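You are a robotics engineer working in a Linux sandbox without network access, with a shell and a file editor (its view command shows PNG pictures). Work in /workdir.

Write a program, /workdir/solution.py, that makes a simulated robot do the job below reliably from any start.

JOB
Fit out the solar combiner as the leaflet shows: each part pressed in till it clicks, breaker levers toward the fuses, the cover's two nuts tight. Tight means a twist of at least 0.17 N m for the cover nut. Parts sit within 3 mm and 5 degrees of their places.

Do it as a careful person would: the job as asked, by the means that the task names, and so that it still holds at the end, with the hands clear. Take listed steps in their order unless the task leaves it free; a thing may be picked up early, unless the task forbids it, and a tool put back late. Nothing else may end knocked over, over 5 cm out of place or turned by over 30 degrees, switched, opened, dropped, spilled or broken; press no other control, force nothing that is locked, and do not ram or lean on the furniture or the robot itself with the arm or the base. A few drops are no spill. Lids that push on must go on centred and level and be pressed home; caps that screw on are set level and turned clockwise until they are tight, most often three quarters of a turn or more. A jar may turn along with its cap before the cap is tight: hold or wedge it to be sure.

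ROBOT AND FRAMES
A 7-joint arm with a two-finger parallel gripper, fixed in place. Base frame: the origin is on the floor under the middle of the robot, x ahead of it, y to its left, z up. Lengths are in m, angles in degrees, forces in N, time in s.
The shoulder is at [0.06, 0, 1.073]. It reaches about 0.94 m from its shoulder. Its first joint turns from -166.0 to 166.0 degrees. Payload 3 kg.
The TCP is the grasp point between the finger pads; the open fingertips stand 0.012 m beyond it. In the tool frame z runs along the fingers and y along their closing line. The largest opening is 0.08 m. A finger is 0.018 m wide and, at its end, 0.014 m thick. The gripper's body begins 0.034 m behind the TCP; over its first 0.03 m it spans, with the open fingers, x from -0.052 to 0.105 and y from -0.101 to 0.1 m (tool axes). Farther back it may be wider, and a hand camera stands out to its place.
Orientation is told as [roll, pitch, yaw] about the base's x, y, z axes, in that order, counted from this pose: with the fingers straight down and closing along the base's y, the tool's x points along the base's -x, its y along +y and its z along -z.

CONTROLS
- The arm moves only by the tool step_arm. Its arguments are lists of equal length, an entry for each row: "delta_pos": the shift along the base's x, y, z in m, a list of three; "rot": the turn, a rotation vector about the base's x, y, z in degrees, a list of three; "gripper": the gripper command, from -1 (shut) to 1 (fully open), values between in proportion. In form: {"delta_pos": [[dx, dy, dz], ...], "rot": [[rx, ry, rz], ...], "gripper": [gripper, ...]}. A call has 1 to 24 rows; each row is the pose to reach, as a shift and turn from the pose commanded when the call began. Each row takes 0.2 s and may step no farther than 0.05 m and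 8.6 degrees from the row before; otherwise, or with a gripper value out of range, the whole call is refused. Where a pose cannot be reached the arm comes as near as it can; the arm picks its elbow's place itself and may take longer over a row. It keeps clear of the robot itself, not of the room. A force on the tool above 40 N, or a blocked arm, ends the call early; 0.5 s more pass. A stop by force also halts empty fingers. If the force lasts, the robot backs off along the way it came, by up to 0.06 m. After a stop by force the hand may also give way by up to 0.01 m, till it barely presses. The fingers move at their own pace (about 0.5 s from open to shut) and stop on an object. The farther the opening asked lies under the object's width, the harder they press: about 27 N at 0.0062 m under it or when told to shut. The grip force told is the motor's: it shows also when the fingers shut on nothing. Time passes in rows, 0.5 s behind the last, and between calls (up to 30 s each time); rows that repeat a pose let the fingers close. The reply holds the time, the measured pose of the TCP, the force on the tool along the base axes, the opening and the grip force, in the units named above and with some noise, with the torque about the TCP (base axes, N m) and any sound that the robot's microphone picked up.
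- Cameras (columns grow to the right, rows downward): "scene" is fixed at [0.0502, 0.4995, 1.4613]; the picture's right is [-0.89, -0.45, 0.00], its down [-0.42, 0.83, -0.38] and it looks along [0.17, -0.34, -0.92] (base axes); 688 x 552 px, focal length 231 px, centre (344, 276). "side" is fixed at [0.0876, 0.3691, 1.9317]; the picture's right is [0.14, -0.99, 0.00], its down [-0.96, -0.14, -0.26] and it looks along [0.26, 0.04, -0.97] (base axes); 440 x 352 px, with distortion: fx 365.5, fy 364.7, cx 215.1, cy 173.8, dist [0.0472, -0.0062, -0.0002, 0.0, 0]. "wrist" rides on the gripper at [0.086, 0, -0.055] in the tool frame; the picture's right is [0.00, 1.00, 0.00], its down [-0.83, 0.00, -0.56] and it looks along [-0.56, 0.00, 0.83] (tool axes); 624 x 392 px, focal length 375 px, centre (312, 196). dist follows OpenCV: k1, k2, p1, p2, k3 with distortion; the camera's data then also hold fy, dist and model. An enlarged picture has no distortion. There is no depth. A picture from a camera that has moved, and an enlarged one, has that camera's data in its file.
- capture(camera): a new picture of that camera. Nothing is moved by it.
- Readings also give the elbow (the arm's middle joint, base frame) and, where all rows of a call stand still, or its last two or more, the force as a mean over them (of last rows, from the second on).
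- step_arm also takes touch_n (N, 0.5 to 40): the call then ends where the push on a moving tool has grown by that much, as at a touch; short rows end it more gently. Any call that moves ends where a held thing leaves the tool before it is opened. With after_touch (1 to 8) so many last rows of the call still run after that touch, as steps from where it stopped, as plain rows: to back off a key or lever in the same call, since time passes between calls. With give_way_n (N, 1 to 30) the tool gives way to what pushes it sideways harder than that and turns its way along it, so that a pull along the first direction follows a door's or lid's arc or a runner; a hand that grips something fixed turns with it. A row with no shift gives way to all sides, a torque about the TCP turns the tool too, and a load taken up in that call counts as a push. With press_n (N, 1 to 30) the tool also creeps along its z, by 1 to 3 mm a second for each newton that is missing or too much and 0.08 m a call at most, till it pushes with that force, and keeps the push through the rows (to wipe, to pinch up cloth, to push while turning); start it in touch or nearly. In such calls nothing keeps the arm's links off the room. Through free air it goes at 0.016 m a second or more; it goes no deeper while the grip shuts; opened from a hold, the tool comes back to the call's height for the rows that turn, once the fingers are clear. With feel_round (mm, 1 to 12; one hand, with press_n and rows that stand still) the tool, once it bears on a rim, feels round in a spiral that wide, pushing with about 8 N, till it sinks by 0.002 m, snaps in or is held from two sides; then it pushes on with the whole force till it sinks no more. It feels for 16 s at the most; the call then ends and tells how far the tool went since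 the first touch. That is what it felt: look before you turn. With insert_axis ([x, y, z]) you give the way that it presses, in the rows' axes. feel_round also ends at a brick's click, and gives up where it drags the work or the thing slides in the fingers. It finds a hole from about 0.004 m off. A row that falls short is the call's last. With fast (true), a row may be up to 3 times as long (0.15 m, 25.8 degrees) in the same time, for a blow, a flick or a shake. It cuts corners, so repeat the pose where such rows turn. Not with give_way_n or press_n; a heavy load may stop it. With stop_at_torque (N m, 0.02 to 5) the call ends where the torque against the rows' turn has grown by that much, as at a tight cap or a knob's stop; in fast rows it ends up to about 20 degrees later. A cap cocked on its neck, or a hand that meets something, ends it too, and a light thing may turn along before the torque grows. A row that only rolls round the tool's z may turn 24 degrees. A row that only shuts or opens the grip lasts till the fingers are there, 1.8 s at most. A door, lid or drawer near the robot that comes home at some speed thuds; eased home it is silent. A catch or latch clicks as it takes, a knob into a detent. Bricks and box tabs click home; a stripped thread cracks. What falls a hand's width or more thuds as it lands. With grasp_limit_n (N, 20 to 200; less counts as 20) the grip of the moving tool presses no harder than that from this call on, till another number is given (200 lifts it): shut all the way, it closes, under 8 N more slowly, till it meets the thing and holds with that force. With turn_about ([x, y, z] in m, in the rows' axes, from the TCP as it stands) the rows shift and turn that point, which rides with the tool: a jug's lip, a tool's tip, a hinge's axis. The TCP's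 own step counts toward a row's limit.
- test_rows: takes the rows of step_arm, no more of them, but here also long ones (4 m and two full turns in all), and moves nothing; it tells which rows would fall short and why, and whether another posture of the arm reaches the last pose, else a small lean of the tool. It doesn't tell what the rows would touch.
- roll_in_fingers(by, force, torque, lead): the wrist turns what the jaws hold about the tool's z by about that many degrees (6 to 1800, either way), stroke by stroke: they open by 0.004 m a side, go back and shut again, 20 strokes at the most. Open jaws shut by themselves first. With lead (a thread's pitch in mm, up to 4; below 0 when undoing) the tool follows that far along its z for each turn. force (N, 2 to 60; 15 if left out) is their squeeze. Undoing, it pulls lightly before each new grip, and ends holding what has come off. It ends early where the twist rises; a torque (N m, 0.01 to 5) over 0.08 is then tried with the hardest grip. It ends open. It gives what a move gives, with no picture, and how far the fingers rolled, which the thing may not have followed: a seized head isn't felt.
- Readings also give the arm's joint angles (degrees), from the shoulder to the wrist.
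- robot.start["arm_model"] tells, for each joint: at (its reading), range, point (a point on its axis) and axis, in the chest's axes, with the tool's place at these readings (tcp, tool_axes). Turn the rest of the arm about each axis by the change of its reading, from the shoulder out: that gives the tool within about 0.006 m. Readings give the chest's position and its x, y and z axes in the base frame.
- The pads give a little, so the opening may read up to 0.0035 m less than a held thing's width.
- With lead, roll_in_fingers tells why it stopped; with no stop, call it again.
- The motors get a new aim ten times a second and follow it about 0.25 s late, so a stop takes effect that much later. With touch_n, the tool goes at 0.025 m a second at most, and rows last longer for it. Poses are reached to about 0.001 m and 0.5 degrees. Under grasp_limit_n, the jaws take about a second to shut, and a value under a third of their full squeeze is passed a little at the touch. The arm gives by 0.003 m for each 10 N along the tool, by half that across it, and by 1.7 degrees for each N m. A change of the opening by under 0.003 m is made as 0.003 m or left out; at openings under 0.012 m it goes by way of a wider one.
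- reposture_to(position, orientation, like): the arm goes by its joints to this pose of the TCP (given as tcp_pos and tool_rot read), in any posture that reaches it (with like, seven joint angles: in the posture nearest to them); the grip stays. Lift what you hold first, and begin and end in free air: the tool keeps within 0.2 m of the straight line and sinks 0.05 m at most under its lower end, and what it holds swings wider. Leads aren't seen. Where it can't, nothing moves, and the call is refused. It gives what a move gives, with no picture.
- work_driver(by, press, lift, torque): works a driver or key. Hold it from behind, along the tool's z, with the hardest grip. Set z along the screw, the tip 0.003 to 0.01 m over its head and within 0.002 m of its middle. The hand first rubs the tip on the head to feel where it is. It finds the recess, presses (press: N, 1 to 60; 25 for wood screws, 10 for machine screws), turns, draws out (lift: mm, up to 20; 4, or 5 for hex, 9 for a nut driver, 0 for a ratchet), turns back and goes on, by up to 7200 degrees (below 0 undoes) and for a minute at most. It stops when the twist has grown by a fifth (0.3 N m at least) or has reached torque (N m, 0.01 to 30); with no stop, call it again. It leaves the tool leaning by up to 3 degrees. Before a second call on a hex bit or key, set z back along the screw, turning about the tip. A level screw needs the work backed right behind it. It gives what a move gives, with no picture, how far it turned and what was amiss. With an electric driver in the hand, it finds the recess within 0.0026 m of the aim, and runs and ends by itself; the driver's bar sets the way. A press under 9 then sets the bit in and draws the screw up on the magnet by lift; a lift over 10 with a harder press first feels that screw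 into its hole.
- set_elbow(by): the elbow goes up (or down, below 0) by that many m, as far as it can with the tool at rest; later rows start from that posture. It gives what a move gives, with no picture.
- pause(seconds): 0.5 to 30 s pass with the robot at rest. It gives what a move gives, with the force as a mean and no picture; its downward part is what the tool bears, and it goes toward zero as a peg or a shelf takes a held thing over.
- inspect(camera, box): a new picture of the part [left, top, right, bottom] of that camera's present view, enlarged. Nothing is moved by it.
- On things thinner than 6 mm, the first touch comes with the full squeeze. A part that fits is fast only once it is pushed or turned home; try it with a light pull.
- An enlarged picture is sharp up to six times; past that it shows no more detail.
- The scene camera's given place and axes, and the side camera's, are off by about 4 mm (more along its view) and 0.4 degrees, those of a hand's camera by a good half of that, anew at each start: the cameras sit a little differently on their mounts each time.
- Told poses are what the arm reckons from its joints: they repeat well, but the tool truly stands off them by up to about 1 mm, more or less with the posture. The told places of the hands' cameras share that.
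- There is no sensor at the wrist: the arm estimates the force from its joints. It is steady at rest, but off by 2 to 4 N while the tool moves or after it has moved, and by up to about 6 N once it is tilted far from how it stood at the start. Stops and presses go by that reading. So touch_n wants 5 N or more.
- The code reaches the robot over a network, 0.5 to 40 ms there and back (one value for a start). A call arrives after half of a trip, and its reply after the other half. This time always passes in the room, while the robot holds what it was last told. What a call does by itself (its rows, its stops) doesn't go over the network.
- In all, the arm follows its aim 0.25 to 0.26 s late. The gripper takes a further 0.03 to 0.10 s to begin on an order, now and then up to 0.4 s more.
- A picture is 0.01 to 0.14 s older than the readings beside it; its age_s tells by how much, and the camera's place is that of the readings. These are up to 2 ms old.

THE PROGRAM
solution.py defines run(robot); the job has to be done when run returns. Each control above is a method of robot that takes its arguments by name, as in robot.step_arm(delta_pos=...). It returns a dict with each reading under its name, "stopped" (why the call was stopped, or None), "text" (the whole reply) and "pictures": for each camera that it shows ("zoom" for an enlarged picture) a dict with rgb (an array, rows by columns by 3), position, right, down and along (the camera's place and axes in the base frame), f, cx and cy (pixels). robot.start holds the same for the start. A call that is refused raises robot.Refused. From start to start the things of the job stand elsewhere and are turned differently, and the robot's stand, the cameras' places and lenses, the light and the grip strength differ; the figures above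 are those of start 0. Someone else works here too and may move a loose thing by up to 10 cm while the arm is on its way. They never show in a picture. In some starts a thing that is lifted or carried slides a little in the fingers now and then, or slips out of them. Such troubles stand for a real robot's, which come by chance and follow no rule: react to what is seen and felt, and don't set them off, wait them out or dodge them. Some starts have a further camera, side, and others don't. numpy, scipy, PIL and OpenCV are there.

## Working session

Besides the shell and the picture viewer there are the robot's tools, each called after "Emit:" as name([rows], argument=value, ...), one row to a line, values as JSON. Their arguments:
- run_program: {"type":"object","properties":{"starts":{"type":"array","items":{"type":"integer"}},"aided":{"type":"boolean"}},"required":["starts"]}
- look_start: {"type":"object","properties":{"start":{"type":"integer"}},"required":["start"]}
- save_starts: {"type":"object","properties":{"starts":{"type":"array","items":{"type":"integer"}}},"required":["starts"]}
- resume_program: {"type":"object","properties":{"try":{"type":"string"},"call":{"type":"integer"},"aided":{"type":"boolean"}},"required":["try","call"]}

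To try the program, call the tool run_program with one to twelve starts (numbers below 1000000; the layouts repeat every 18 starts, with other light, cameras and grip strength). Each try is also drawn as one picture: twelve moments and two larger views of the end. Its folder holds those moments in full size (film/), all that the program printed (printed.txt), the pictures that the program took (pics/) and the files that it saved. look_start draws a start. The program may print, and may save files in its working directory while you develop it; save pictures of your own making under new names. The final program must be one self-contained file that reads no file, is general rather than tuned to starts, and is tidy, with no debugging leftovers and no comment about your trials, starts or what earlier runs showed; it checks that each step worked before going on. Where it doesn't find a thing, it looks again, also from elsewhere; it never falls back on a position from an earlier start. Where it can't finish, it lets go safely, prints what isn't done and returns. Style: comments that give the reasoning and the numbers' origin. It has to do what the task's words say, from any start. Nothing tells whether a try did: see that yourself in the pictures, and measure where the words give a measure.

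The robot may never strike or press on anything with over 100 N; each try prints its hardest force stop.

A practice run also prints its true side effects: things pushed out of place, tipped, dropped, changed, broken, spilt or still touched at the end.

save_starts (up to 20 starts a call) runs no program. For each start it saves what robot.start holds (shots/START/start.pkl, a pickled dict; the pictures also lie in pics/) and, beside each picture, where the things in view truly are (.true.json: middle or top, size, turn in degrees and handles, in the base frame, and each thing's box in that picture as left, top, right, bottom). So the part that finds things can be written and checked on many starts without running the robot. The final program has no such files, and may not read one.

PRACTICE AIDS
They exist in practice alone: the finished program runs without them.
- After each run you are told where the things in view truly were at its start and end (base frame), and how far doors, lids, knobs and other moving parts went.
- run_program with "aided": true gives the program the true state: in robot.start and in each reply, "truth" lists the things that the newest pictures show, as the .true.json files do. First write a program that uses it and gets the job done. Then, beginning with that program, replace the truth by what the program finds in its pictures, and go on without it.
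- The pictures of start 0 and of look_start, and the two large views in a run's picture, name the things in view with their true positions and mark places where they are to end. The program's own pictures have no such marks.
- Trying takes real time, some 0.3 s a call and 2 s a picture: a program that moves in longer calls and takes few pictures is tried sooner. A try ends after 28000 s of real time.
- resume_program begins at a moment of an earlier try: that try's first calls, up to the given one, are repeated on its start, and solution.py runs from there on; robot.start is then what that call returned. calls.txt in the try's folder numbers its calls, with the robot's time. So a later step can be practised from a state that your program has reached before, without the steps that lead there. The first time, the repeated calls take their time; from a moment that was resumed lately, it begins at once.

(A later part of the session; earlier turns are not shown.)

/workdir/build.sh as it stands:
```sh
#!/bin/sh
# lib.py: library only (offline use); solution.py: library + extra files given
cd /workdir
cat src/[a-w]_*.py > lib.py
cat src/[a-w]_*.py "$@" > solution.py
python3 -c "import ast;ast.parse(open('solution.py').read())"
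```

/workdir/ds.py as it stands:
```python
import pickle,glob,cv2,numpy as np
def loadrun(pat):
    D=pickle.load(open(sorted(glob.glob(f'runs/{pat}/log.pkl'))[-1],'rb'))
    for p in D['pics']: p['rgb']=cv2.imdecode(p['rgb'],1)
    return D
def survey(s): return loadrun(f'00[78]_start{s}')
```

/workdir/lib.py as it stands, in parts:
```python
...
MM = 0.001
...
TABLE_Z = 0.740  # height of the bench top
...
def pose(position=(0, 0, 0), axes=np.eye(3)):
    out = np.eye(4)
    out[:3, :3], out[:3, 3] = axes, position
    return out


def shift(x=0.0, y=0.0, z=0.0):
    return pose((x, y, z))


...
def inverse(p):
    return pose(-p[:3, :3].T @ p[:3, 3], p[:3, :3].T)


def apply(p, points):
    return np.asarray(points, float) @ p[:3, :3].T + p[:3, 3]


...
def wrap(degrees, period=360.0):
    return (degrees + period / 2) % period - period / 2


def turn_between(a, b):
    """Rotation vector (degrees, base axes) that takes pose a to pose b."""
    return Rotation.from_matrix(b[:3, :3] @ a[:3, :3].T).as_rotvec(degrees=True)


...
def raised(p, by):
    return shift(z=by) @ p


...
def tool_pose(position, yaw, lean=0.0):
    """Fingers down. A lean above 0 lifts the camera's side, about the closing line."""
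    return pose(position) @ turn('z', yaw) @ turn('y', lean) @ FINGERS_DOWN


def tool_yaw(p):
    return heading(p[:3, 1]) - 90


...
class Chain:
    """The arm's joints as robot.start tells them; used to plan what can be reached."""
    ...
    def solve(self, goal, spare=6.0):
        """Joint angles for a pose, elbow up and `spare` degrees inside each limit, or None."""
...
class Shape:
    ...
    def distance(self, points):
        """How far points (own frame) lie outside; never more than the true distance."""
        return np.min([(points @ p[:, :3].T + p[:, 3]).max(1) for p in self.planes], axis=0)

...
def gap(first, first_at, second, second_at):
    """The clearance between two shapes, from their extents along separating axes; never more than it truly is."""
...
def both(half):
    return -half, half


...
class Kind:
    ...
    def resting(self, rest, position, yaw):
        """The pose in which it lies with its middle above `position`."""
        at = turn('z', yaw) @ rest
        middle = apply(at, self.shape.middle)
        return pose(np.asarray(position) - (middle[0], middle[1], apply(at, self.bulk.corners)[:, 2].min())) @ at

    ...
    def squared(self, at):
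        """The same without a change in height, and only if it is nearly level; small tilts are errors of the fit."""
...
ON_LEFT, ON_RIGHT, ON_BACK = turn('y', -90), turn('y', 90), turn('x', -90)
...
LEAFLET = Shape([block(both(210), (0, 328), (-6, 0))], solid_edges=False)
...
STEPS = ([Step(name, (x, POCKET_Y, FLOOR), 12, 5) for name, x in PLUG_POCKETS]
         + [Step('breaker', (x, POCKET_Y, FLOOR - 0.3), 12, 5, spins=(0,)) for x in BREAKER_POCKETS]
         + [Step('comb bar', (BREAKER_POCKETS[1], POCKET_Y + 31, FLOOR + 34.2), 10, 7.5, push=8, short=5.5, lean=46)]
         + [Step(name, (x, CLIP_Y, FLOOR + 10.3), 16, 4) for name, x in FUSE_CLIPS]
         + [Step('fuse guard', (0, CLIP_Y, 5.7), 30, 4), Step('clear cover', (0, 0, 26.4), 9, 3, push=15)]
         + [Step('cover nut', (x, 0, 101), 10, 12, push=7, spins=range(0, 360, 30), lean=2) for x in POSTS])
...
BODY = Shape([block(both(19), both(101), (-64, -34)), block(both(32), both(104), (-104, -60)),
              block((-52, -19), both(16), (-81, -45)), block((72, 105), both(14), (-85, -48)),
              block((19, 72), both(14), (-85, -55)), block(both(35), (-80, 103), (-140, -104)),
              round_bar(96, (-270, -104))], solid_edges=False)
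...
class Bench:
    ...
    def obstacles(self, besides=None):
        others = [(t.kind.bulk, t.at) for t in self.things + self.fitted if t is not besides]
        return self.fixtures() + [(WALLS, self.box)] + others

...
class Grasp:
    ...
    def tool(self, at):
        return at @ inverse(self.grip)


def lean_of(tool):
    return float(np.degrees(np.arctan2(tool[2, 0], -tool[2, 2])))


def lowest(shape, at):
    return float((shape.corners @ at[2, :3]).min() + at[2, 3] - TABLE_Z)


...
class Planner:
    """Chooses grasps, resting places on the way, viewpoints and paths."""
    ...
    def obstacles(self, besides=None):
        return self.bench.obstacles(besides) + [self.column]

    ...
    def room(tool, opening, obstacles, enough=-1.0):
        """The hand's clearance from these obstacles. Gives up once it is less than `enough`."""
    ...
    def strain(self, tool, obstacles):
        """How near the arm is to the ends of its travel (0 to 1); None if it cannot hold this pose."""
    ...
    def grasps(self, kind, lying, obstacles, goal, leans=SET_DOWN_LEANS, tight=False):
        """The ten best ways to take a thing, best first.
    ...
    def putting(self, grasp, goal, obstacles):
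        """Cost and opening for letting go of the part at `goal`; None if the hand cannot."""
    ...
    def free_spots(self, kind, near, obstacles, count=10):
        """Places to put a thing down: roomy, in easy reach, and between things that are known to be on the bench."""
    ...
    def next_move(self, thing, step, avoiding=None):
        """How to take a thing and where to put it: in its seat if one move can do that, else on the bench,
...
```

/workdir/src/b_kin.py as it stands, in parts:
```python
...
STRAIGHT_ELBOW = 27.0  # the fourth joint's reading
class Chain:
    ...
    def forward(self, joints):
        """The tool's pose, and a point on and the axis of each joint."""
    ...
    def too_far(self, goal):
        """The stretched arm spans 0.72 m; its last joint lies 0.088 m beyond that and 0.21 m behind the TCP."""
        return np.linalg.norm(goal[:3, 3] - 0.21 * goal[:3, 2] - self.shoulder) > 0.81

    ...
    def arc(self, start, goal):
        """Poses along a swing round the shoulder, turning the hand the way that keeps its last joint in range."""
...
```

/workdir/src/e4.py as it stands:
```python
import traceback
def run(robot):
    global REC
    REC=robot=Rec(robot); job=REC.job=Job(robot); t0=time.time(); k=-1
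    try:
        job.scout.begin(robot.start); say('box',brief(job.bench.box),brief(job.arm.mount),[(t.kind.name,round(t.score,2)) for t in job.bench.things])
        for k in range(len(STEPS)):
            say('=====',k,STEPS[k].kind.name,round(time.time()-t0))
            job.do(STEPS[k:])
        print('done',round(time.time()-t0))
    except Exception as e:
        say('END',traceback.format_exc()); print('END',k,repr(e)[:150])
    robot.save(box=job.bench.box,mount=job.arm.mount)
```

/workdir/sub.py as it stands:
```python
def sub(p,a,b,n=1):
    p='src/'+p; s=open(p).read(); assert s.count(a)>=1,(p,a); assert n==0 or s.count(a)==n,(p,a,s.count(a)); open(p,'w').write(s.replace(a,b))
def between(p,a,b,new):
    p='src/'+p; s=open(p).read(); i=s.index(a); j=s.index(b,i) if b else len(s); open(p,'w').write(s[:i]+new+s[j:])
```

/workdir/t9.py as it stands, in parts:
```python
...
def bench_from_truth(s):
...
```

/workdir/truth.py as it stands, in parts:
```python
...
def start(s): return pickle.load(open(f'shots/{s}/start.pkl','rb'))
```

```bash
cd /workdir && cat > tq.sh <<'EOF'
#!/bin/sh
# tq.sh RUN FROM TO [width]: raw trace between two patterns, compact
sed -n "/$2/,/$3/p" runs/$1/trace.txt | grep -v "capture pic\|inspect pic" | sed "s/ M\[[^]]*\]//; s/, /,/g; s/'stops so far: [0-9]*,the hardest at [0-9]* N',\?//; s/ \[\] / /; s/-0\.0\b/0/g; s/\b0\.0\b/0/g; s/out of reach,approached as far as the arm can/OOR/; s/the force on the tool changed by as much as was asked/TOUCH/; s/; the commanded pose[^]]*//; s/true-est/T/; s/ z[01]\.[0-9]* F/ F/" | cut -c1-${4:-220}
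EOF
sh tq.sh 017_start8 "===== 14" "END" | grep -v "^## \(examined\|hover\|grip\|box\)" | tail -22 | head -16;  sh tq.sh 017_start8 "===== 14" "END" | grep "roll\|TROUBLE\|down" | head -12
```

```text
## TROUBLE the hand stopped 13 mm and 1 degrees short
[514] t1224.5  (2,[-0.4,-1.9,7.2])  F[-0.6,-1.6,2.4] w0.0 g35.1 ['stopped in row 2: the held thing left the tool] || p[0.4305,0.3603,0.892] r[0.1,0,90.3] j[44,11,0,134,0,35,-46]
## TROUBLE the part slipped out of the fingers
## LOST at [105.0,-1.0,132.0]
[515] t1225.7  (1,[0,0,0])  F[-0.7,-1.6,2.0] w0.006 g0.1 || p[0.4305,0.3604,0.8919] r[0.1,0,90.3] j[44,11,0,134,0,35,-46]
[516] t1227.2  (5,[0,0,70.0])  F[-0.8,-1.1,0.8] w0.006 g0.1 || p[0.4299,0.3606,0.9623] r[0.1,0,90.3] j[43,3,1,132,0,45,-46]
[517] t1229.9  (10,[2.6,1.7,17.7])  F[-2.2,-0.5,1.9] w0.0799 g0.1 || p[0.4327,0.3619,0.9797] r[0.3,24.1,44.2] j[45,15,-1,110,0,79,0]
[519] t1232.2  (8,[-82.5,-21.9,-16.7])  F[-0.9,-0.4,1.1] w0.0799 g0.0 || p[0.3504,0.3396,0.9631] r[-0.3,-0.3,14.3] j[47,-8,3,145,0,42,35]
[521] t1234.9  (10,[57.5,-59.0,-0.1])  F[-1.8,-1.1,2.5] w0.0799 g0.2 || p[0.4081,0.2811,0.9628] r[-0.1,0.1,73.9] j[45,-8,-6,145,-2,42,-34]
## HUNT cover nut (0.66,'[103.3,0.3,99.4][1.4,-1.0,45.0]','T [-0.1,-0.4,1.0] z 0.852 yaw 158.0')
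[523] t1238.7  (8,[28.1,86.9,68.7])  F[-2.7,-1.0,2.3] w0.0799 g0.0 || p[0.4357,0.3678,1.0313] r[0.4,23.9,44.6] j[46,13,-2,105,1,86,-1]
## move cover nut 2 0 22 True from [103.0,0,111.0]
[525] t1245.1  (20,[-5.0,-5.4,-92.3])  F[-1.7,-0.4,1.0] w0.044 g0.0 || p[0.4309,0.3629,0.9392] r[-0.3,0.3,-179.9] j[38,6,6,133,-1,41,-135]
[526] t1246.0  (2,[-0.2,-0.5,-5.1])  F[-0.3,-1.3,2.3] w0.044 g0.1 || p[0.431,0.3626,0.9342] r[0.3,0,179.9] j[38,6,6,133,-1,41,-135]
## two views 0.69 0.7 0.8
[528] t1250.1  (16,[-1.1,-0.1,-75.2]) {'touch_n': 8} F[-1.0,-1.6,2.1] w0.044 g0.0 || p[0.4301,0.3622,0.859] r[-0.2,-0.2,179.9] j[44,16,1,134,0,30,-136]
## down [0.7,0.2,4.7][0.3,0,0.1] False
[477] t964.3 roll_in_fingers  {'by': 1080,'force': 15,'torque': 0.25,'lead': 1.0} F[-1.2,-1.8,0.7] w0.0339 g0.0 ['fingers rolled: 1080.0','strokes: 7'] || p[0.4298,0.3621,0.8646] r[0,1.7,-15.1] j[62,16,-17,133,11,33,51]
[478] t1025.2 roll_in_fingers  {'by': 1080,'force': 15,'torque': 0.25,'lead': 1.0} F[0,-0.9,1.0] w0.0328 g0.1 ['fingers rolled: 980.0','strokes: 6'] || p[0.4302,0.3623,0.8646] r[-1.3,1.0,-95.5] j[91,22,-45,133,30,36,118]
[479] t1047.9 roll_in_fingers  {'by': 1080,'force': 15,'torque': 0.25,'lead': 1.0} F[-1.3,-0.9,1.7] w0.0328 g0.0 ['fingers rolled: 111.0','strokes: 3','stopped: the twist at the wrist rose to the torque asked for'] || p[
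[480] t1107.8 roll_in_fingers  {'by': 1080,'force': 15,'torque': 0.25,'lead': 1.0} F[-1.4,-1.3,1.5] w0.0328 g0.0 ['fingers rolled: 385.0','strokes: 8','stopped: the twist at the wrist rose to the torque asked for'] || p[
[481] t1172.0 roll_in_fingers  {'by': 1080,'force': 15,'torque': 0.25,'lead': 1.0} F[0.4,-0.6,1.4] w0.0328 g0.0 ['fingers rolled: 508.0','strokes: 8'] || p[0.43,0.3614,0.8656] r[0.6,0,79.4] j[38,15,6,134,-2,32,-34]
## TROUBLE the nut does not get tight
## TROUBLE stopped in row 3: the force on the tool passed its limit at 40 N (the readings are from after the stop)
## TROUBLE the hand stopped 17 mm and 1 degrees short
## TROUBLE the part slipped out of the fingers
## TROUBLE the hand stopped 13 mm and 1 degrees short
## TROUBLE the part slipped out of the fingers
```

```bash
cd /workdir && sh tq.sh 017_start11 "===== 7" "END" | head -22; grep -m1 "^## box" runs/017_start11/trace.txt | cut -c1-700
```

```text
## ===== 7 blue fuse 436
[292] t468.9  (20,[-100.9,317.7,38.5])  F[0.2,-1.9,1.6] w0.0798 g0.0 ['OOR: row 18 (row 18: joint 1 at its end (1 is at the shoulder); short by 0.014 m and 5.0 degrees)'] || p[0.6048,0.3358,0.9277] r[0.1,18.3,70.7] j[164
## TROUBLE the hand stopped 14 mm and 5 degrees short
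[293] t469.6  (1,[0,0,0])  F[0.3,-2.1,1.6] w0.0798 g0.1  || p[0.605,0.3357,0.928] r[0.1,18.5,70.9] j[164,-79,-90,85,-80,109,-2]
[294] t470.5  (5,[0,0,70.0])  F[1.8,-0.7,1.0] w0.0798 g0.0 ['OOR: row 2 (row 2: joint 1 at its end (1 is at the shoulder); short by 0.007 m and 0 degrees)'] || p[0.6063,0.3344,0.9492] r[0.1,18.5,70.9] j[164,-78,-89,84,-7
[295] t471.4 set_elbow  {'by': 0.15} F[-0.8,-1.4,0.4] w0.0798 g0.0 ['OOR: row 1'] || p[0.6064,0.3334,0.9493] r[0.1,18.5,70.9] j[164,-74,-93,84,-75,107,-4]
[296] t472.3  (3,[-1.4,2.3,48.7])  F[0.1,0,0.7] w0.0798 g0.0 ['OOR: row 2 (row 2: joint 1 at its end (1 is at the shoulder); short by 0.008 m and 0 degrees)'] || p[0.6032,0.3343,0.9773] r[-0.3,18.2,70.4] j[164,-71,-92,84
[297] t473.1 set_elbow  {'by': 0.15} F[0.2,-0.1,0.5] w0.0798 g0.1 ['OOR: row 1'] || p[0.6033,0.3344,0.9773] r[-0.3,18.2,70.4] j[164,-71,-92,84,-72,108,-3]
[298] t473.8  (1,[1.7,1.3,20.7])  F[-0.3,-0.6,-1.7] w0.0798 g0.0 ['OOR: row 1 (row 1: joint 1 at its end (1 is at the shoulder); short by 0.011 m and 1.0 degrees)'] || p[0.6038,0.334,0.9867] r[-0.4,18.2,70.4] j[164,-72,-
## TROUBLE the hand stopped 11 mm and 1 degrees short
[299] t474.6  (1,[0,0,0])  F[0.6,-0.5,-2.0] w0.0798 g0.1  || p[0.604,0.3339,0.9871] r[-0.3,18.2,70.4] j[164,-72,-90,83,-74,111,-3]
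[300] t475.3  (5,[0,0,70.0])  F[0.3,-0.4,-0.5] w0.0798 g0.1 ['OOR: row 1 (row 1: joint 1 at its end (1 is at the shoulder); short by 0.004 m and 0 degrees)'] || p[0.6039,0.3328,0.9963] r[0,17.9,70.6] j[164,-68,-93,83,-69
[301] t476.1 set_elbow  {'by': 0.15} F[0.3,-0.4,-0.5] w0.0798 g0.1 ['OOR: row 1'] || p[0.604,0.3328,0.9965] r[0,17.9,70.5] j[164,-68,-93,83,-69,108,-5]
[302] t476.8  (4,[0,1.1,60.6])  F[0.8,-0.2,0.3] w0.0798 g0.1 ['OOR: row 1 (row 1: joint 1 at its end (1 is at the shoulder); short by 0.014 m and 0 degrees)'] || p[0.6044,0.3317,1.0017] r[-0.1,17.8,70.5] j[164,-68,-92,83
[303] t477.6 set_elbow  {'by': 0.15} F[0.7,-0.2,0.4] w0.0798 g0.0 ['OOR: row 1'] || p[0.6044,0.3317,1.0016] r[-0.1,17.8,70.5] j[164,-68,-92,83,-69,108,-5]
[304] t478.3  (3,[-0.4,2.2,55.5])  F[-0.8,0.3,0] w0.0798 g0.1 ['OOR: row 1 (row 1: joint 1 at its end (1 is at the shoulder); short by 0.023 m and 0 degrees)'] || p[0.6057,0.3307,1.0062] r[-0.1,17.9,70.0] j[164,-67,-92,8
## TROUBLE the hand stopped 23 mm and 1 degrees short
[305] t479.0  (1,[0,0,0])  F[-0.6,0.1,-0.1] w0.0798 g0.1  || p[0.6057,0.3307,1.0061] r[0,17.9,70.0] j[164,-67,-92,82,-69,109,-5]
[306] t479.7  (5,[0,0,70.0])  F[1.1,-0.8,-0.2] w0.0798 g0.0 ['OOR: row 1 (row 1: joint 1 at its end (1 is at the shoulder); short by 0.005 m and 0 degrees)'] || p[0.6063,0.3294,1.0158] r[-0.1,17.8,70.0] j[164,-66,-92,82,
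[307] t480.6 set_elbow  {'by': 0.15} F[1.2,-0.8,-0.2] w0.0798 g0.0 ['OOR: row 1'] || p[0.6061,0.3295,1.0155] r[0,17.9,70.0] j[164,-66,-92,82,-68,109,-5]
[308] t481.3  (4,[-0.4,1.2,60.6])  F[-1.4,0.3,-0.7] w0.0798 g0.0 ['OOR: row 1 (row 1: joint 1 at its end (1 is at the shoulder); short by 0.013 m and 0 degrees)'] || p[0.606,0.3289,1.0215] r[0,17.9,70.1] j[164,-66,-92,81
[309] t482.1 set_elbow  {'by': 0.15} F[-1.4,0.3,-0.8] w0.0798 g0.1 ['OOR: row 1'] || p[0.606,0.3289,1.0216] r[-0.1,17.9,70.0] j[164,-66,-92,81,-68,110,-5]
## box [609.3, 105.3, 740.1][-0.0, 0.0, -89.9] [-1.6, -2.4, 3.7][0.1, -0.1, 0.1] [('fuse guard', 0.78), ('clear cover', 0.74), ('fuse board', 0.67), ('red plug', 0.64), ('red plug', 0.69), ('green plug', 0.67), ('breaker', 0.71), ('breaker', 0.69), ('breaker', 0.76), ('blue fuse', 0.7), ('blue fuse', 0.78), ('yellow fuse', 0.57), ('yellow fuse', 0.61), ('comb bar', 0.67), ('cover nut', 0.79), ('cover nut', 0.8), ('cover nut', 0.4)]
```

```bash
cd /workdir && python3 - <<'EOF'
import re,glob
for f in sorted(glob.glob('runs/017_start*/trace.txt')):
    J=[(int(m[1]),eval(m[2])) for l in open(f) if (m:=re.match(r'\[(\d+)\].* j(\[.*\])$',l.strip()))]
    print(f[9:-10],'max|j3|',max(abs(j[2]) for n,j in J),'n>35',sum(abs(j[2])>35 for n,j in J),'elbow calls',open(f).read().count('set_elbow'))
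    if 'start11' in f:
        k=next(i for i,(n,j) in enumerate(J) if abs(j[2])>60)
        print(J[k-8:k+3]); print([x for x in J[k::25]][:8])
EOF
```

```text
start0 max|j3| 48 n>35 35 elbow calls 3
start1 max|j3| 59 n>35 15 elbow calls 5
start10 max|j3| 58 n>35 10 elbow calls 3
start11 max|j3| 147 n>35 115 elbow calls 19
[(190, [34, 31, -26, 117, 22, 36, -96]), (192, [34, 32, -26, 117, 22, 36, -97]), (193, [34, 31, -26, 117, 22, 36, -97]), (194, [33, 32, -25, 117, 22, 36, -97]), (195, [34, 32, -26, 117, 22, 36, -96]), (196, [32, 33, -24, 116, 22, 34, -97]), (197, [32, 33, -24, 116, 22, 34, -97]), (198, [34, 26, -27, 117, 17, 40, -94]), (200, [38, 18, -65, 123, 14, 75, -12]), (202, [31, 9, -53, 146, 15, 29, -127]), (204, [17, 22, -35, 143, 37, 22, -142])]
[(200, [38, 18, -65, 123, 14, 75, -12]), (235, [147, -35, -143, 116, -33, 40, -65]), (267, [110, -38, -144, 136, 54, 35, 29]), (296, [164, -71, -92, 84, -72, 108, -3]), (321, [164, -61, -93, 79, -63, 110, -7])]
start12 max|j3| 74 n>35 8 elbow calls 3
start13 max|j3| 64 n>35 14 elbow calls 4
start2 max|j3| 49 n>35 14 elbow calls 3
start3 max|j3| 74 n>35 40 elbow calls 9
start5 max|j3| 52 n>35 9 elbow calls 7
start6 max|j3| 84 n>35 36 elbow calls 5
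start7 max|j3| 57 n>35 39 elbow calls 3
start8 max|j3| 61 n>35 27 elbow calls 2
```

```bash
cd /workdir && sh tq.sh 017_start12 "===== 6" "END" 170 | grep "^##" | grep -v "hover\|grip\|two views" | head -24; grep -m1 "^## box" runs/017_start12/trace.txt | cut -c1-700; echo; sh tq.sh 017_start13 "===== 13" "END" 170 | grep "^##\|roll" | grep -v "hover\|grip\|two views\|^## box" | head -40;  grep -m1 "^## box" runs/017_start13/trace.txt | cut -c1-700
```

```text
## ===== 6 comb bar 423
## examined comb bar [(0.67,'T [0.3,-0.2,0] z 0.746 yaw -87.0')]
## NOPLAN comb bar
## examined yellow fuse [(0.65,'T [-0.6,1.4,0.2] z 0.755 yaw -45.0')]
## move yellow fuse 0 0 14 False from [-256.0,-101.0,15.0]
## examined comb bar [(0.66,'T [0.3,-0.3,0] z 0.746 yaw -87.0')]
## NOPLAN comb bar
## examined clear cover [(0.8,'T [-0.4,0,-0.1] z 0.787 yaw 49.0')]
## move clear cover 0 0 30 False from [264.0,68.0,84.0]
## examined comb bar [(0.67,'T [0.3,-0.3,0.1] z 0.746 yaw -87.0')]
## NOPLAN comb bar
## TROUBLE the comb bar cannot be reached
## examined comb bar [(0.62,'T [1.3,-0.5,0.4] z 0.746 yaw -87.0')]
## NOPLAN comb bar
## TROUBLE the comb bar cannot be reached
## examined comb bar [(0.65,'T [0.9,-0.9,0.2] z 0.746 yaw -87.0')]
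## NOPLAN comb bar
## TROUBLE the comb bar cannot be reached
## examined comb bar [(0.7,'T [0.3,-1.1,0.2] z 0.746 yaw -87.0')]
## NOPLAN comb bar
## TROUBLE the comb bar cannot be reached
## examined comb bar [(0.66,'T [-0.6,-0.1,0.2] z 0.746 yaw -87.0')]
## NOPLAN comb bar
## examined cover nut []
## box [356.8, 576.0, 740.2][-0.0, 0.0, -45.0] [-0.0, -2.0, 1.5][-0.1, 0.1, 0.3] [('fuse guard', 0.68), ('clear cover', 0.72), ('fuse board', 0.6), ('red plug', 0.63), ('red plug', 0.56), ('green plug', 0.62), ('breaker', 0.61), ('breaker', 0.77), ('breaker', 0.65), ('blue fuse', 0.54), ('blue fuse', 0.74), ('yellow fuse', 0.57), ('yellow fuse', 0.59), ('comb bar', 0.63), ('cover nut', 0.68), ('cover nut', 0.64)]

## ===== 13 cover nut 612
## examined cover nut [(0.69,'T [0.1,0.4,0.1] z 0.752 yaw 82.0')]
## move cover nut -20 -20 22 False from [54.0,-148.0,12.0]
## move cover nut 0 0 22 True from [245.0,-85.0,12.0]
## down [0,0,4.3][0,0,0.1] False
[478] t809.2 roll_in_fingers  {'by': 1080,'force': 15,'torque': 0.25,'lead': 1.0} F[1.4,0.5,0.2] w0.034 g0.0 ['fingers rolled: 1080.0','strokes: 7'] || p[0.4255,0.5071,0.
[479] t877.3 roll_in_fingers  {'by': 1080,'force': 15,'torque': 0.25,'lead': 1.0} F[1.4,0.6,0.5] w0.0337 g0.0 ['fingers rolled: 1080.0','strokes: 7'] || p[0.4254,0.507,0.
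[480] t889.0 roll_in_fingers  {'by': 1080,'force': 15,'torque': 0.25,'lead': 1.0} F[0.9,-0.1,0.1] w0.0326 g0.2 ['fingers rolled: 1.0','strokes: 2','stopped: the twist at 
## left T [0.4,1.5,-0.8] z 0.852 yaw 134.0
## ===== 14 cover nut 668
## examined cover nut [(0.67,'T [0,1.7,0.2] z 0.752 yaw -173.0')]
## move cover nut 11 10 22 False from [-73.0,191.0,12.0]
## TROUBLE the fingers missed the cover nut
## examined cover nut [(0.67,'T [0.5,2.2,0.5] z 0.752 yaw -174.0')]
## NOPLAN cover nut
## examined cover nut [(0.37,'T [-429.4,-60.5,1.1] z 0.752 yaw -174.0'),(0.46,'true-est [-441.1,-91.1,1.2] z 0.752 yaw -174.0')]
## NOPLAN cover nut
## examined cover nut [(0.7,'T [-0.1,1.5,0.4] z 0.752 yaw -174.0')]
## NOPLAN cover nut
## examined cover nut [(0.37,'T [-429.4,-60.5,1.1] z 0.752 yaw -174.0'),(0.46,'true-est [-441.1,-91.1,1.2] z 0.752 yaw -174.0')]
## NOPLAN cover nut
## examined cover nut [(0.74,'T [0.4,0.7,0.1] z 0.752 yaw -174.0')]
## NOPLAN cover nut
## examined cover nut [(0.37,'T [-429.4,-60.5,1.1] z 0.752 yaw -174.0'),(0.46,'true-est [-441.1,-91.1,1.2] z 0.752 yaw -174.0')]
## NOPLAN cover nut
## examined cover nut [(0.59,'T [0,1.1,0.4] z 0.752 yaw -174.0')]
## NOPLAN cover nut
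## examined cover nut [(0.67,'T [0.2,1.0,0.1] z 0.752 yaw -174.0')]
## NOPLAN cover nut
## examined cover nut [(0.37,'T [-429.4,-60.5,1.1] z 0.752 yaw -174.0'),(0.46,'true-est [-441.1,-91.1,1.2] z 0.752 yaw -174.0')]
## NOPLAN cover nut
## TROUBLE the cover nut does not come to lie as needed
## examined cover nut [(0.64,'T [-0.4,2.3,0.2] z 0.752 yaw -174.0')]
## NOPLAN cover nut
## examined cover nut [(0.37,'T [-429.4,-60.5,1.1] z 0.752 yaw -174.0'),(0.46,'true-est [-441.1,-91.1,1.2] z 0.752 yaw -174.0')]
## NOPLAN cover nut
## examined cover nut [(0.71,'T [-0.3,1.3,0.5] z 0.752 yaw -174.0')]
## NOPLAN cover nut
## examined cover nut [(0.37,'T [-429.4,-60.5,1.1] z 0.752 yaw -174.0'),(0.46,'true-est [-441.1,-91.1,1.2] z 0.752 yaw -174.0')]
## NOPLAN cover nut
## box [497.7, 434.5, 739.9][-0.0, 0.0, -44.9] [-0.1, -0.3, 1.5][-0.1, -0.0, -0.2] [('fuse guard', 0.71), ('clear cover', 0.68), ('fuse board', 0.7), ('red plug', 0.78), ('red plug', 0.75), ('green plug', 0.72), ('breaker', 0.69), ('breaker', 0.66), ('breaker', 0.58), ('blue fuse', 0.7), ('blue fuse', 0.73), ('yellow fuse', 0.61), ('yellow fuse', 0.63), ('cover nut', 0.74), ('cover nut', 0.72), ('comb bar', 0.68), ('cover nut', 0.37)]
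```

```bash
cd /workdir && cat t9.py; python3 - <<'EOF'
from t4 import *
D=loadrun('017_start12')
for f in D['fits']:
    if f['kind']=='comb bar': print(f['what'],f['pic'],(inverse(D['box'])@f['after']).round(3)[:3].tolist()); break
EOF
```

```text
# offline planning over all layouts with true poses
from t4 import *
import os
def bench_from_truth(s):
    D=survey(s); box,mount,g=cal[s]
    P=[Picture(p,mount,g,[(fingers(p['width']),toolof(p))]) for p in D['pics']]
    B=Bench(box); B.leaflet=spot_leaflet(P[3:],box)[1]
    T=truth(s)
    F=[t for t in T if 'string' in t['name']]
    for t in T:
        n=NM.get(t['name'],t['name'])
        if n not in KINDS or n=='fuse board': continue
        K=KINDS[n]; rest=K.rests[0][0]; c=np.array(t['centre']); z=TABLE_Z+(.008 if 'string' in t['name'] else 0)
        if 'plug' in n or 'comb' in n:
            best=max(((B.measure(K,K.resting(rest,(*c[:2],z),t['yaw']+d),P[3:]) or (None,0),d) for d in (0,90,180,270)),key=lambda r:r[0][1])
            at=K.resting(rest,(*c[:2],z),t['yaw']+best[1]+(180*FLIP if 'plug' in n else 0))
        else: at=K.resting(rest,(*c[:2],z),t['yaw'])
        B.things.append(Thing(K,at,.8))
    c=np.mean([t['centre'] for t in F],0)+turn('z',F[0]['yaw'])[:3,0]*.025
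    B.things.append(Thing(KINDS['fuse board'],pose((*c[:2],TABLE_Z))@turn('z',F[0]['yaw']),.8))
    return B
FLIP=int(sys.argv[1])
for s in map(int,sys.argv[2:]):
    B=bench_from_truth(s); PL=Planner(Chain(start(s)),B); out=[]; t0=time.time()
    for st in STEPS:
        c=[t for t in B.things if t.kind is st.kind]
        if not c: out.append(st.kind.name+' none'); continue
        th=c[0]; txt=st.kind.name.split()[-1][:4]+':'; t1=time.time()
        for k in range(4):
            mv=PL.next_move(th,st)
            if not mv: txt+='FAIL'; break
            g,goal,last=mv; txt+=f'{"s" if apart(g.grip,g.before)[1]>1 else ""}{round(lean_of(g.tool(th.at)))}>{round(lean_of(g.tool(goal)))},'
            th.at=goal
            if last: break
        if time.time()-t1>8: txt+=f'({time.time()-t1:.0f}s)'
        if os.environ.get('V'): print(txt,flush=True)
        B.things.remove(th); th.at=B.box@st.seats[0]; B.fitted.append(th)
        if not txt.endswith(':0>0,'): out.append(txt)
    print(s,f'{time.time()-t0:.0f}s',' '.join(out),flush=True)
look 63 [[-0.737, -0.004, -0.675, -0.011], [0.675, -0.0, -0.737, -0.19], [0.003, -1.0, 0.003, 0.006]]
```

```bash
cd /workdir && cat > t28.py <<'EOF'
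import sys; a=sys.argv[1:]; sys.argv=['x','0']
exec(open('t9.py').read())
s=12; B=bench_from_truth(s); PL=Planner(Chain(start(s)),B)
D=loadrun('017_start12')
for st in STEPS[:6]:
    th=next(t for t in B.things if t.kind is st.kind); B.things.remove(th); th.at=B.box@st.seats[0]; B.fitted.append(th)
st=STEPS[6]; th=next(t for t in B.things if t.kind is st.kind)
print((inverse(B.box)@th.at).round(3))
for at in (th.at, next(f['after'] for f in D['fits'] if f['kind']=='comb bar')):
    th.at=at; t0=time.time(); mv=PL.next_move(th,st); print(mv and (lean_of(mv[0].tool(at)),lean_of(mv[0].tool(mv[1])),mv[2],(apply(inverse(B.box),mv[1][:3,3])/MM).round()),time.time()-t0)
    K=st.kind; now=PL.obstacles(th); sp=PL.free_spots(K,th.middle,now); print((apply(inverse(B.box),sp)/MM).round()[:,:2].tolist())
    for tight in (False,True):
        print(tight,[(round(g.width/MM),round(lean_of(g.tool(at))),round(g.cost,1)) for g in PL.grasps(K,K.squared(at),now,K.resting(ON_BACK,(0,0,TABLE_Z),0),tight=tight)])
    for spot in sp:
      print([len(PL.grasps(K,K.resting(ON_BACK,spot,yaw),now,raised(B.box@st.seats[0],st.short),both(st.lean))) for yaw in range(0,360,30)])
for g in PL.grasps(K,K.resting(ON_BACK,sp[0],0),now,raised(B.box@st.seats[0],st.short),both(st.lean))+PL.grasps(K,K.resting(ON_BACK,sp[0],180),now,raised(B.box@st.seats[0],st.short),both(st.lean)):
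    print(round(g.width/MM),[ (round(lean_of(g.tool(raised(B.box@x,st.short)))),PL.putting(g,raised(B.box@x,st.short),now)) for x in st.seats])
EOF
python3 t28.py
```

```text
[[ 0.74  -0.     0.673 -0.041]
 [-0.673  0.     0.74  -0.222]
 [-0.    -1.     0.     0.006]
 [ 0.     0.     0.     1.   ]]
None 13.32391095161438
[[-25.0, -175.0], [-100.0, -160.0], [-190.0, -10.0], [-265.0, -10.0], [-175.0, 65.0]]
False [(20, 0, np.float64(0.1)), (20, 0, np.float64(0.1)), (20, 0, np.float64(0.3)), (20, 0, np.float64(0.3)), (20, 10, np.float64(0.4)), (58, 0, np.float64(0.5)), (58, 0, np.float64(0.5)), (20, 10, np.float64(0.6)), (20, 10, np.float64(0.7)), (43, 0, np.float64(0.8))]
True [(20, 0, np.float64(0.1)), (20, 0, np.float64(0.1)), (20, -5, np.float64(0.2)), (20, 5, np.float64(0.2)), (20, 0, np.float64(0.3)), (20, 0, np.float64(0.3)), (20, 5, np.float64(0.4)), (20, -5, np.float64(0.4)), (20, 10, np.float64(0.4)), (20, -5, np.float64(0.4))]
[0, 0, 0, 3, 3, 0, 0, 0, 0, 0, 0, 0]
[0, 0, 3, 3, 3, 0, 0, 0, 0, 0, 0, 0]
[0, 0, 0, 0, 0, 0, 0, 0, 0, 0, 0, 0]
[0, 0, 0, 0, 0, 0, 0, 0, 0, 0, 0, 0]
[0, 0, 0, 0, 0, 0, 0, 0, 0, 0, 0, 0]
None 13.14990496635437
[[-25.0, -175.0], [-100.0, -160.0], [-190.0, -10.0], [-265.0, -10.0], [-175.0, 65.0]]
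False [(20, 0, np.float64(0.0)), (20, 0, np.float64(0.0)), (20, 0, np.float64(0.2)), (20, 0, np.float64(0.2)), (20, -10, np.float64(0.4)), (20, 10, np.float64(0.4)), (20, 10, np.float64(0.4)), (58, 0, np.float64(0.5)), (58, 0, np.float64(0.5)), (20, -10, np.float64(0.6))]
True [(20, 0, np.float64(0.0)), (20, 0, np.float64(0.0)), (20, -5, np.float64(0.2)), (20, 5, np.float64(0.2)), (20, 5, np.float64(0.2)), (20, 0, np.float64(0.2)), (20, 0, np.float64(0.2)), (20, -5, np.float64(0.3)), (20, -10, np.float64(0.4)), (20, 10, np.float64(0.4))]
[0, 0, 0, 3, 3, 0, 0, 0, 0, 0, 0, 0]
[0, 0, 3, 3, 3, 0, 0, 0, 0, 0, 0, 0]
[0, 0, 0, 0, 0, 0, 0, 0, 0, 0, 0, 0]
[0, 0, 0, 0, 0, 0, 0, 0, 0, 0, 0, 0]
[0, 0, 0, 0, 0, 0, 0, 0, 0, 0, 0, 0]
```

```bash
cd /workdir && cat > t28.py <<'EOF'
import sys; a=sys.argv[1:]; sys.argv=['x','0']
exec(open('t9.py').read())
s=12; B=bench_from_truth(s); PL=Planner(Chain(start(s)),B)
D=loadrun('017_start12'); PL.free_spots(STEPS[6].kind,B.box[:3,3],PL.obstacles())
for st in STEPS[:6]:
    th=next(t for t in B.things if t.kind is st.kind); B.things.remove(th); th.at=B.box@st.seats[0]; B.fitted.append(th)
st=STEPS[6]; th=next(t for t in B.things if t.kind is st.kind)
th.at=at=next(f['after'] for f in D['fits'] if f['kind']=='comb bar')
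t0=time.time(); mv=PL.next_move(th,st); print(mv and (lean_of(mv[0].tool(at)),lean_of(mv[0].tool(mv[1])),mv[2],(apply(inverse(B.box),mv[1][:3,3])/MM).round()),time.time()-t0)
K=st.kind; now=PL.obstacles(th); sp=PL.free_spots(K,th.middle,now); print((apply(inverse(B.box),sp)/MM).round()[:,:2].tolist())
for spot in sp:
  for yaw in range(0,360,40):
    G=PL.grasps(K,K.resting(ON_BACK,spot,yaw),now,raised(B.box@st.seats[0],st.short),both(st.lean))
    if G: print((apply(inverse(B.box),spot)/MM).round()[:2],yaw,[(round(g.width/MM),[ (round(lean_of(g.tool(raised(B.box@x,st.short)))),bool(PL.putting(g,raised(B.box@x,st.short),now))) for x in st.seats]) for g in G])
g=G[0] if G else None
G=PL.grasps(K,K.resting(ON_BACK,sp[0],100),now,raised(B.box@st.seats[0],st.short),both(st.lean))
for g in G:
  for x in st.seats:
    tool=g.tool(raised(B.box@x,st.short)); print(round(lean_of(tool)),round(tool_yaw(tool)),[round(PL.room(tool,g.width,[o])/MM) for o in now if PL.room(tool,g.width,[o])<.008],[PL.chain.solve(raised(tool,z)) is not None for z in (0,.03,.07)],PL.strain(tool,now),PL.strain(raised(tool,.07),now))
EOF
python3 t28.py
```

```text
None 12.395803451538086
[[-25.0, -175.0], [-100.0, -175.0], [200.0, -130.0], [50.0, -160.0], [-175.0, -175.0], [125.0, -145.0], [-250.0, -175.0], [275.0, -100.0], [-325.0, -175.0], [-190.0, -10.0]]
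[ -25. -175.] 80 [(20, [(-40, False), (-40, False)]), (20, [(-40, False), (-40, False)]), (58, [(-40, False), (-40, False)])]
[ -25. -175.] 120 [(20, [(-40, False), (-40, False)]), (20, [(-40, False), (-40, False)]), (58, [(-40, False), (-40, False)])]
[-100. -175.] 40 [(20, [(-40, False), (-40, False)]), (20, [(-40, False), (-40, False)])]
[-100. -175.] 80 [(58, [(-40, False), (-40, False)]), (20, [(-40, False), (-40, False)]), (20, [(-40, False), (-40, False)])]
[-100. -175.] 120 [(20, [(-40, False), (-40, False)]), (20, [(-40, False), (-40, False)]), (58, [(-40, False), (-40, False)])]
[  50. -160.] 120 [(20, [(-40, False), (-40, False)]), (20, [(-40, False), (-40, False)]), (58, [(-40, False), (-40, False)])]
[  50. -160.] 200 [(20, [(-40, False), (-40, False)])]
[-175. -175.] 40 [(58, [(-40, False), (-40, False)]), (20, [(-40, False), (-40, False)]), (20, [(-40, False), (-40, False)])]
[-175. -175.] 80 [(20, [(-40, False), (-40, False)]), (20, [(-40, False), (-40, False)])]
[-175. -175.] 120 [(20, [(-40, False), (-40, False)]), (20, [(-40, False), (-40, False)]), (58, [(-40, False), (-40, False)])]
[ 125. -145.] 120 [(20, [(-40, False), (-40, False)]), (20, [(-40, False), (-40, False)]), (58, [(-40, False), (-40, False)])]
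[ 125. -145.] 200 [(20, [(-40, False), (-40, False)]), (20, [(-40, False), (-40, False)])]
[-250. -175.] 80 [(20, [(-40, False), (-40, False)]), (20, [(-40, False), (-40, False)])]
[-250. -175.] 120 [(20, [(-40, False), (-40, False)]), (20, [(-40, False), (-40, False)]), (58, [(-40, False), (-40, False)])]
[-250. -175.] 240 [(20, [(-40, False), (-40, False)])]
[-325. -175.] 80 [(20, [(-40, False), (-40, False)]), (20, [(-40, False), (-40, False)])]
[-325. -175.] 120 [(20, [(-40, False), (-40, False)]), (20, [(-40, False), (-40, False)]), (58, [(-40, False), (-40, False)])]
[-325. -175.] 160 [(20, [(-40, False), (-40, False)]), (20, [(-40, False), (-40, False)]), (58, [(-40, False), (-40, False)])]
-40 45 [4, 4, 4] [False, False, True] None 0.02811995340089766
-40 -135 [] [False, False, False] None None
-40 45 [-1, 4, -1] [False, False, True] None 0.03589242320122366
-40 -135 [] [False, False, False] None None
-40 45 [-5, -1, -1, -1] [True, False, True] 0.5271468948047171 0.05525071068973844
-40 -135 [4, 4] [False, False, False] None None
```

```bash
cd /workdir && cat >> t28.py <<'EOF'
print(PL.chain.low,PL.chain.high)
tool=G[0].tool(raised(B.box@st.seats[0],st.short))
if abs(tool_yaw(tool)-45)>5: tool=G[0].tool(raised(B.box@st.seats[1],st.short))
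for z in (0,.02,.04,.07,.1,.15):
    j=PL.chain.solve(raised(tool,z)); j2=PL.chain.solve(raised(tool,z),0); print(z,j if j is None else j.round(),j2 if j2 is None else j2.round())
EOF
sed -i 's/^for spot in sp:/for spot in []:/; s/^t0=time.time(); mv=.*//; s/^g=G.0. if G.*//' t28.py; python3 t28.py | tail -7; grep -h "comb bar" -A22 runs/017_start{10,13,11}/trace.txt | grep "touch_n': 8" | sed 's/.*||//' 
```

```text
[-164.  -99. -164.    6. -164.  -33. -209.] [164.  99. 164. 174. 164. 179. 119.]
0 None None
0.02 None None
0.04 None None
0.07 [ 70.  32. -20. 112. -62.  -4.  74.] [ 70.  32. -20. 112. -62.  -4.  74.]
0.1 [ 65.  27. -14. 114. -56.   0.  66.] [ 65.  27. -14. 114. -56.   0.  66.]
0.15 [ 60.  21.  -7. 116. -46.   5.  54.] [ 60.  21.  -7. 116. -46.   5.  54.]
 p[0.0978, 0.817, 0.755] r[0.2, -30.0, 109.3] j[73, 69, 19, 70, -5, 16, -28]
 p[0.5757, 0.5791, 0.7538] r[0.2, 0.1, -142.0] j[37, 71, 20, 55, -23, 57, -161]
 p[0.5704, 0.2068, 0.756] r[-0.1, 50.1, -82.5] j[19, 39, -9, 118, 78, 57, 29]
 p[0.5517, 0.2367, 0.7531] r[-0.1, 0.1, -29.2] j[21, 34, 4, 125, -7, 21, 60]
 p[0.5633, 0.2168, 0.7533] r[0.3, -0.2, 60.8] j[2, 36, 18, 124, -27, 24, -19]
 p[0.5479, 0.2258, 0.7532] r[-0.2, 0.1, -0.5] j[13, 34, 10, 127, -15, 21, 36]
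 p[0.5557, 0.2272, 0.7529] r[0.0, -0.1, 0.7] j[19, 34, 5, 125, -7, 21, 29]
 p[0.5638, 0.2053, 0.7558] r[0.1, 50.3, -99.2] j[-8, 38, 22, 124, 87, 34, 26]
 p[0.3729, 0.7061, 0.7538] r[0.1, -0.3, 116.8] j[70, 68, -7, 58, 9, 55, -54]
 p[0.1408, 0.6481, 0.764] r[0.2, -0.1, -122.7] j[72, 45, 12, 101, -15, 36, -145]
 p[0.2355, 0.7593, 0.7532] r[0.2, -0.1, -3.3] j[88, 72, -21, 53, 23, 58, 72]
 p[0.2071, 0.7317, 0.7559] r[0.1, 50.1, 177.9] j[100, 68, -19, 66, -39, 58, -61]
 p[0.4572, 0.5311, 0.7541] r[-0.2, -0.1, 139.4] j[54, 47, -1, 98, 1, 35, -87]
 p[0.7483, 0.2794, 0.7533] r[0.3, 0.1, 11.5] j[164, -87, -110, 67, -79, 73, 37]
 p[0.4837, -0.1434, 0.7562] r[-0.2, 50.1, -118.7] j[110, -38, -144, 136, 54, 35, 29]
```

```bash
cd /workdir && cat > ed3.py <<'EOF'
from sub import *
between('b_kin.py',"    def solve(self, goal, spare=6.0):","    def arc(self, start, goal):",'''    def solve(self, goal, spare=6.0, wrist=55.0):
        """Joint angles for a pose, elbow up and `spare` degrees inside each limit, or None."""
        bearing = self.bearing(goal)
        roll = wrap(bearing - tool_yaw(goal) + 45) - 45  # the last joint's range is centred on -45
        joints = np.array([bearing, 25, 0, 100, 0, wrist, roll], float)
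        low, high = self.low + spare, self.high - spare
        low[3] = STRAIGHT_ELBOW + 9
        low[2], high[2] = -20.0, 20.0  # the elbow is to stay up
        for _ in range(0 if self.too_far(goal) else 16):
            now, points, lines = self.forward(joints)
            miss = np.r_[goal[:3, 3] - now[:3, 3], 0.3 * np.radians(turn_between(now, goal))]
            if np.linalg.norm(miss) < 3e-4:
                return joints
            jacobian = np.r_[np.cross(lines, now[:3, 3] - points).T, 0.3 * lines.T]
            jacobian[:, 2] *= 0.3  # swing the elbow sideways only where that is needed
            damping = min(2e-4, 1e-6 + miss @ miss)  # eased near the goal, or a straight wrist would take long
            step = jacobian.T @ np.linalg.solve(jacobian @ jacobian.T + damping * np.eye(6), miss)
            step[2] *= 0.3
            step = np.degrees(step)
            joints = np.clip(joints + step * min(1.0, 25 / np.abs(step).max()), low, high)
        return self.solve(goal, spare, -15.0) if wrist > 0 and joints[5] < 10 else None  # try the wrist bent back

''')
EOF
python3 ed3.py; ./build.sh src/x_dev.py src/e4.py; cat >> t28.py <<'EOF'
C=PL.chain
import scipy.optimize as so
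for j3 in (-50,-35,-20,0,20,35):
  for w,j5 in ((-15,0),(20,60),(20,-60)):
    def f(v):
        now=C.forward(np.r_[v[:2],j3,v[2:]])[0]; return np.r_[tool[:3,3]-now[:3,3],.3*np.radians(turn_between(now,tool))]
    r=so.least_squares(f,[57,25,100,j5,w,12-j5]); print(j3,r.x.round(),round(r.cost*1e6,3),end=' | ')
  print()
EOF
python3 t28.py | tail -12
```

```text
0 [ 74.  42. -10. 113.  34. -15. -12.] [ 74.  42. -10. 113.  34. -15. -12.]
0.02 [ 76.  40. -12. 114.  38. -13. -16.] [ 76.  40. -12. 114.  38. -13. -16.]
0.04 [ 79.  37. -15. 114.  42. -10. -19.] [ 79.  37. -15. 114.  42. -10. -19.]
0.07 [ 70.  32. -20. 112. -62.  -4.  74.] [ 70.  32. -20. 112. -62.  -4.  74.]
0.1 [ 65.  27. -14. 114. -56.  -0.  66.] [ 65.  27. -14. 114. -56.  -0.  66.]
0.15 [ 60.  21.  -7. 116. -46.   5.  54.] [ 60.  21.  -7. 116. -46.   5.  54.]
-50 [ 91.  54. 101. -78. -23. 110.] 0.0 | -50 [110.  59. 103. 106.  14. -57.] 0.0 | -50 [ 91.  54. 101. -78. -23. 110.] 0.0 | 
-35 [ 83.  45. 111. -48. -15.  71.] 0.0 | -35 [ 98.  51. 101. 103.   4. -65.] 0.0 | -35 [  80.   47.   96. -100.  -13.  123.] 6.541 | 
-20 [ 78.  42. 116.   3. -14.  19.] 0.0 | -20 [ 86.  47.  99. 103.  -5. -73.] 0.0 | -20 [  69.   42.   99. -103.   -5.  118.] 0.0 | 
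0 [ 68.  43. 107.  64. -16. -45.] 0.0 | 0 [ 68.  43. 107.  64. -16. -45.] 0.0 | 0 [  52.   40.  101. -103.    4.  108.] 0.0 | 
20 [ 53.  46. 100.  78. -25. -70.] 0.0 | 20 [ 53.  46. 100.  78. -25. -70.] 0.0 | 20 [  35.   41.  103. -106.   14.  102.] 0.0 | 
35 [ 41.  51.  98.  76. -34. -77.] 0.0 | 35 [ 41.  51.  98.  76. -34. -77.] 0.0 | 35 [  22.   46.  104. -110.   22.   97.] 0.0 | 
```

```bash
cd /workdir && cat > t29.py <<'EOF'
import sys; a=sys.argv[1:]; sys.argv=['x','0']
exec(open('t9.py').read())
s=13; B=bench_from_truth(s); PL=Planner(Chain(start(s)),B); PL.free_spots(STEPS[6].kind,B.box[:3,3],PL.obstacles())
for st in STEPS[:14]:
    th=next(t for t in B.things if t.kind is st.kind); B.things.remove(th); th.at=B.box@st.seats[0]; B.fitted.append(th)
st=STEPS[14]; th=next(t for t in B.things if t.kind is st.kind); K=st.kind
th.at=at=pose((.583,.681,.74)); now=PL.obstacles(th)
print((inverse(B.box)@B.leaflet)[:3,3],gap(K.bulk,at,LEAFLET,B.leaflet))
print(PL.next_move(th,st))
for lean in (-20,-25,-30,-35,-40,20,25,30,40,50):
  row=[]
  for yaw in range(-30,331,30):
    tool=tool_pose((.583,.681,.758),yaw+52.5,lean); 
    if PL.chain.solve(tool) is None: continue
    row.append((yaw,round(PL.room(tool,.03,now)/MM),round(lowest(BODY,tool)/MM),PL.strain(tool,now) is not None,PL.strain(raised(tool,.075),now) is not None,PL.strain(tool@shift(z=-.075),now) is not None))
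  print(lean,row)
EOF
python3 t29.py
```

```text
[0.02  0.258 0.   ] 0.023194452871914042
None
-20 []
-25 [(0, 2, 17, False, True, True)]
-30 [(-30, 19, 7, False, True, True), (0, -1, 7, False, True, True), (30, 6, 7, False, True, True), (330, 19, 7, False, True, True)]
-35 [(-30, 8, -3, False, True, True), (0, -2, -3, False, True, True), (30, -1, -3, False, True, True), (330, 8, -3, False, True, True)]
-40 [(-30, -3, -13, False, True, True), (0, -2, -13, False, True, False), (30, -12, -13, False, True, True), (330, -3, -13, False, True, True)]
20 []
25 [(180, 21, 37, False, True, True)]
30 [(150, 11, 31, False, True, True), (180, 21, 31, False, True, True)]
40 [(150, -10, 19, False, True, True), (180, 2, 19, False, True, False)]
50 [(150, -26, 7, False, True, True), (180, -25, 7, False, False, False)]
```

```bash
cd /workdir && cat >> t29.py <<'EOF'
for lean,yaw in ((-30,-30),(25,180),(30,180)):
    tool=tool_pose((.583,.681,.758),yaw+52.5,lean); j=PL.chain.solve(tool); _,p,_=PL.chain.forward(j); fa=np.linspace(p[5],p[3],8)
    print(j.round(),(apply(inverse(B.box),p[[3,5,6]])/MM).round().tolist(),[round(sh.distance(apply(inverse(a),fa)).min()/MM) for sh,a in now])
EOF
python3 t29.py | tail -3; ls runs/017_start13/film | head -20
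```

```text
[ 55.  80.  -3.  43. -23.  34.  50.] [[-55.0, -295.0, 308.0], [-110.0, 68.0, 169.0], [-133.0, 188.0, 105.0]] [65, 260, 382, 150, 98, 110, 125, 117, 131, 146, 119, 148, 163, 183, 205, 115, 60, 57, 197]
[  52.   79.    0.   45.    0.   31. -180.] [[-43.0, -293.0, 313.0], [-92.0, 69.0, 168.0], [-109.0, 193.0, 109.0]] [67, 258, 381, 157, 98, 98, 112, 106, 122, 136, 109, 141, 153, 171, 191, 116, 54, 59, 197]
[  52.   76.    0.   52.    0.   22. -180.] [[-44.0, -293.0, 327.0], [-90.0, 56.0, 153.0], [-107.0, 185.0, 105.0]] [55, 259, 394, 144, 83, 85, 100, 99, 120, 135, 104, 126, 139, 158, 180, 103, 41, 47, 198]
00_0s.png
01_65s.png
02_110s.png
03_142s.png
04_207s.png
05_295s.png
06_410s.png
07_568s.png
08_809s.png
09_974s.png
10_1142s.png
11_1319s.png
```

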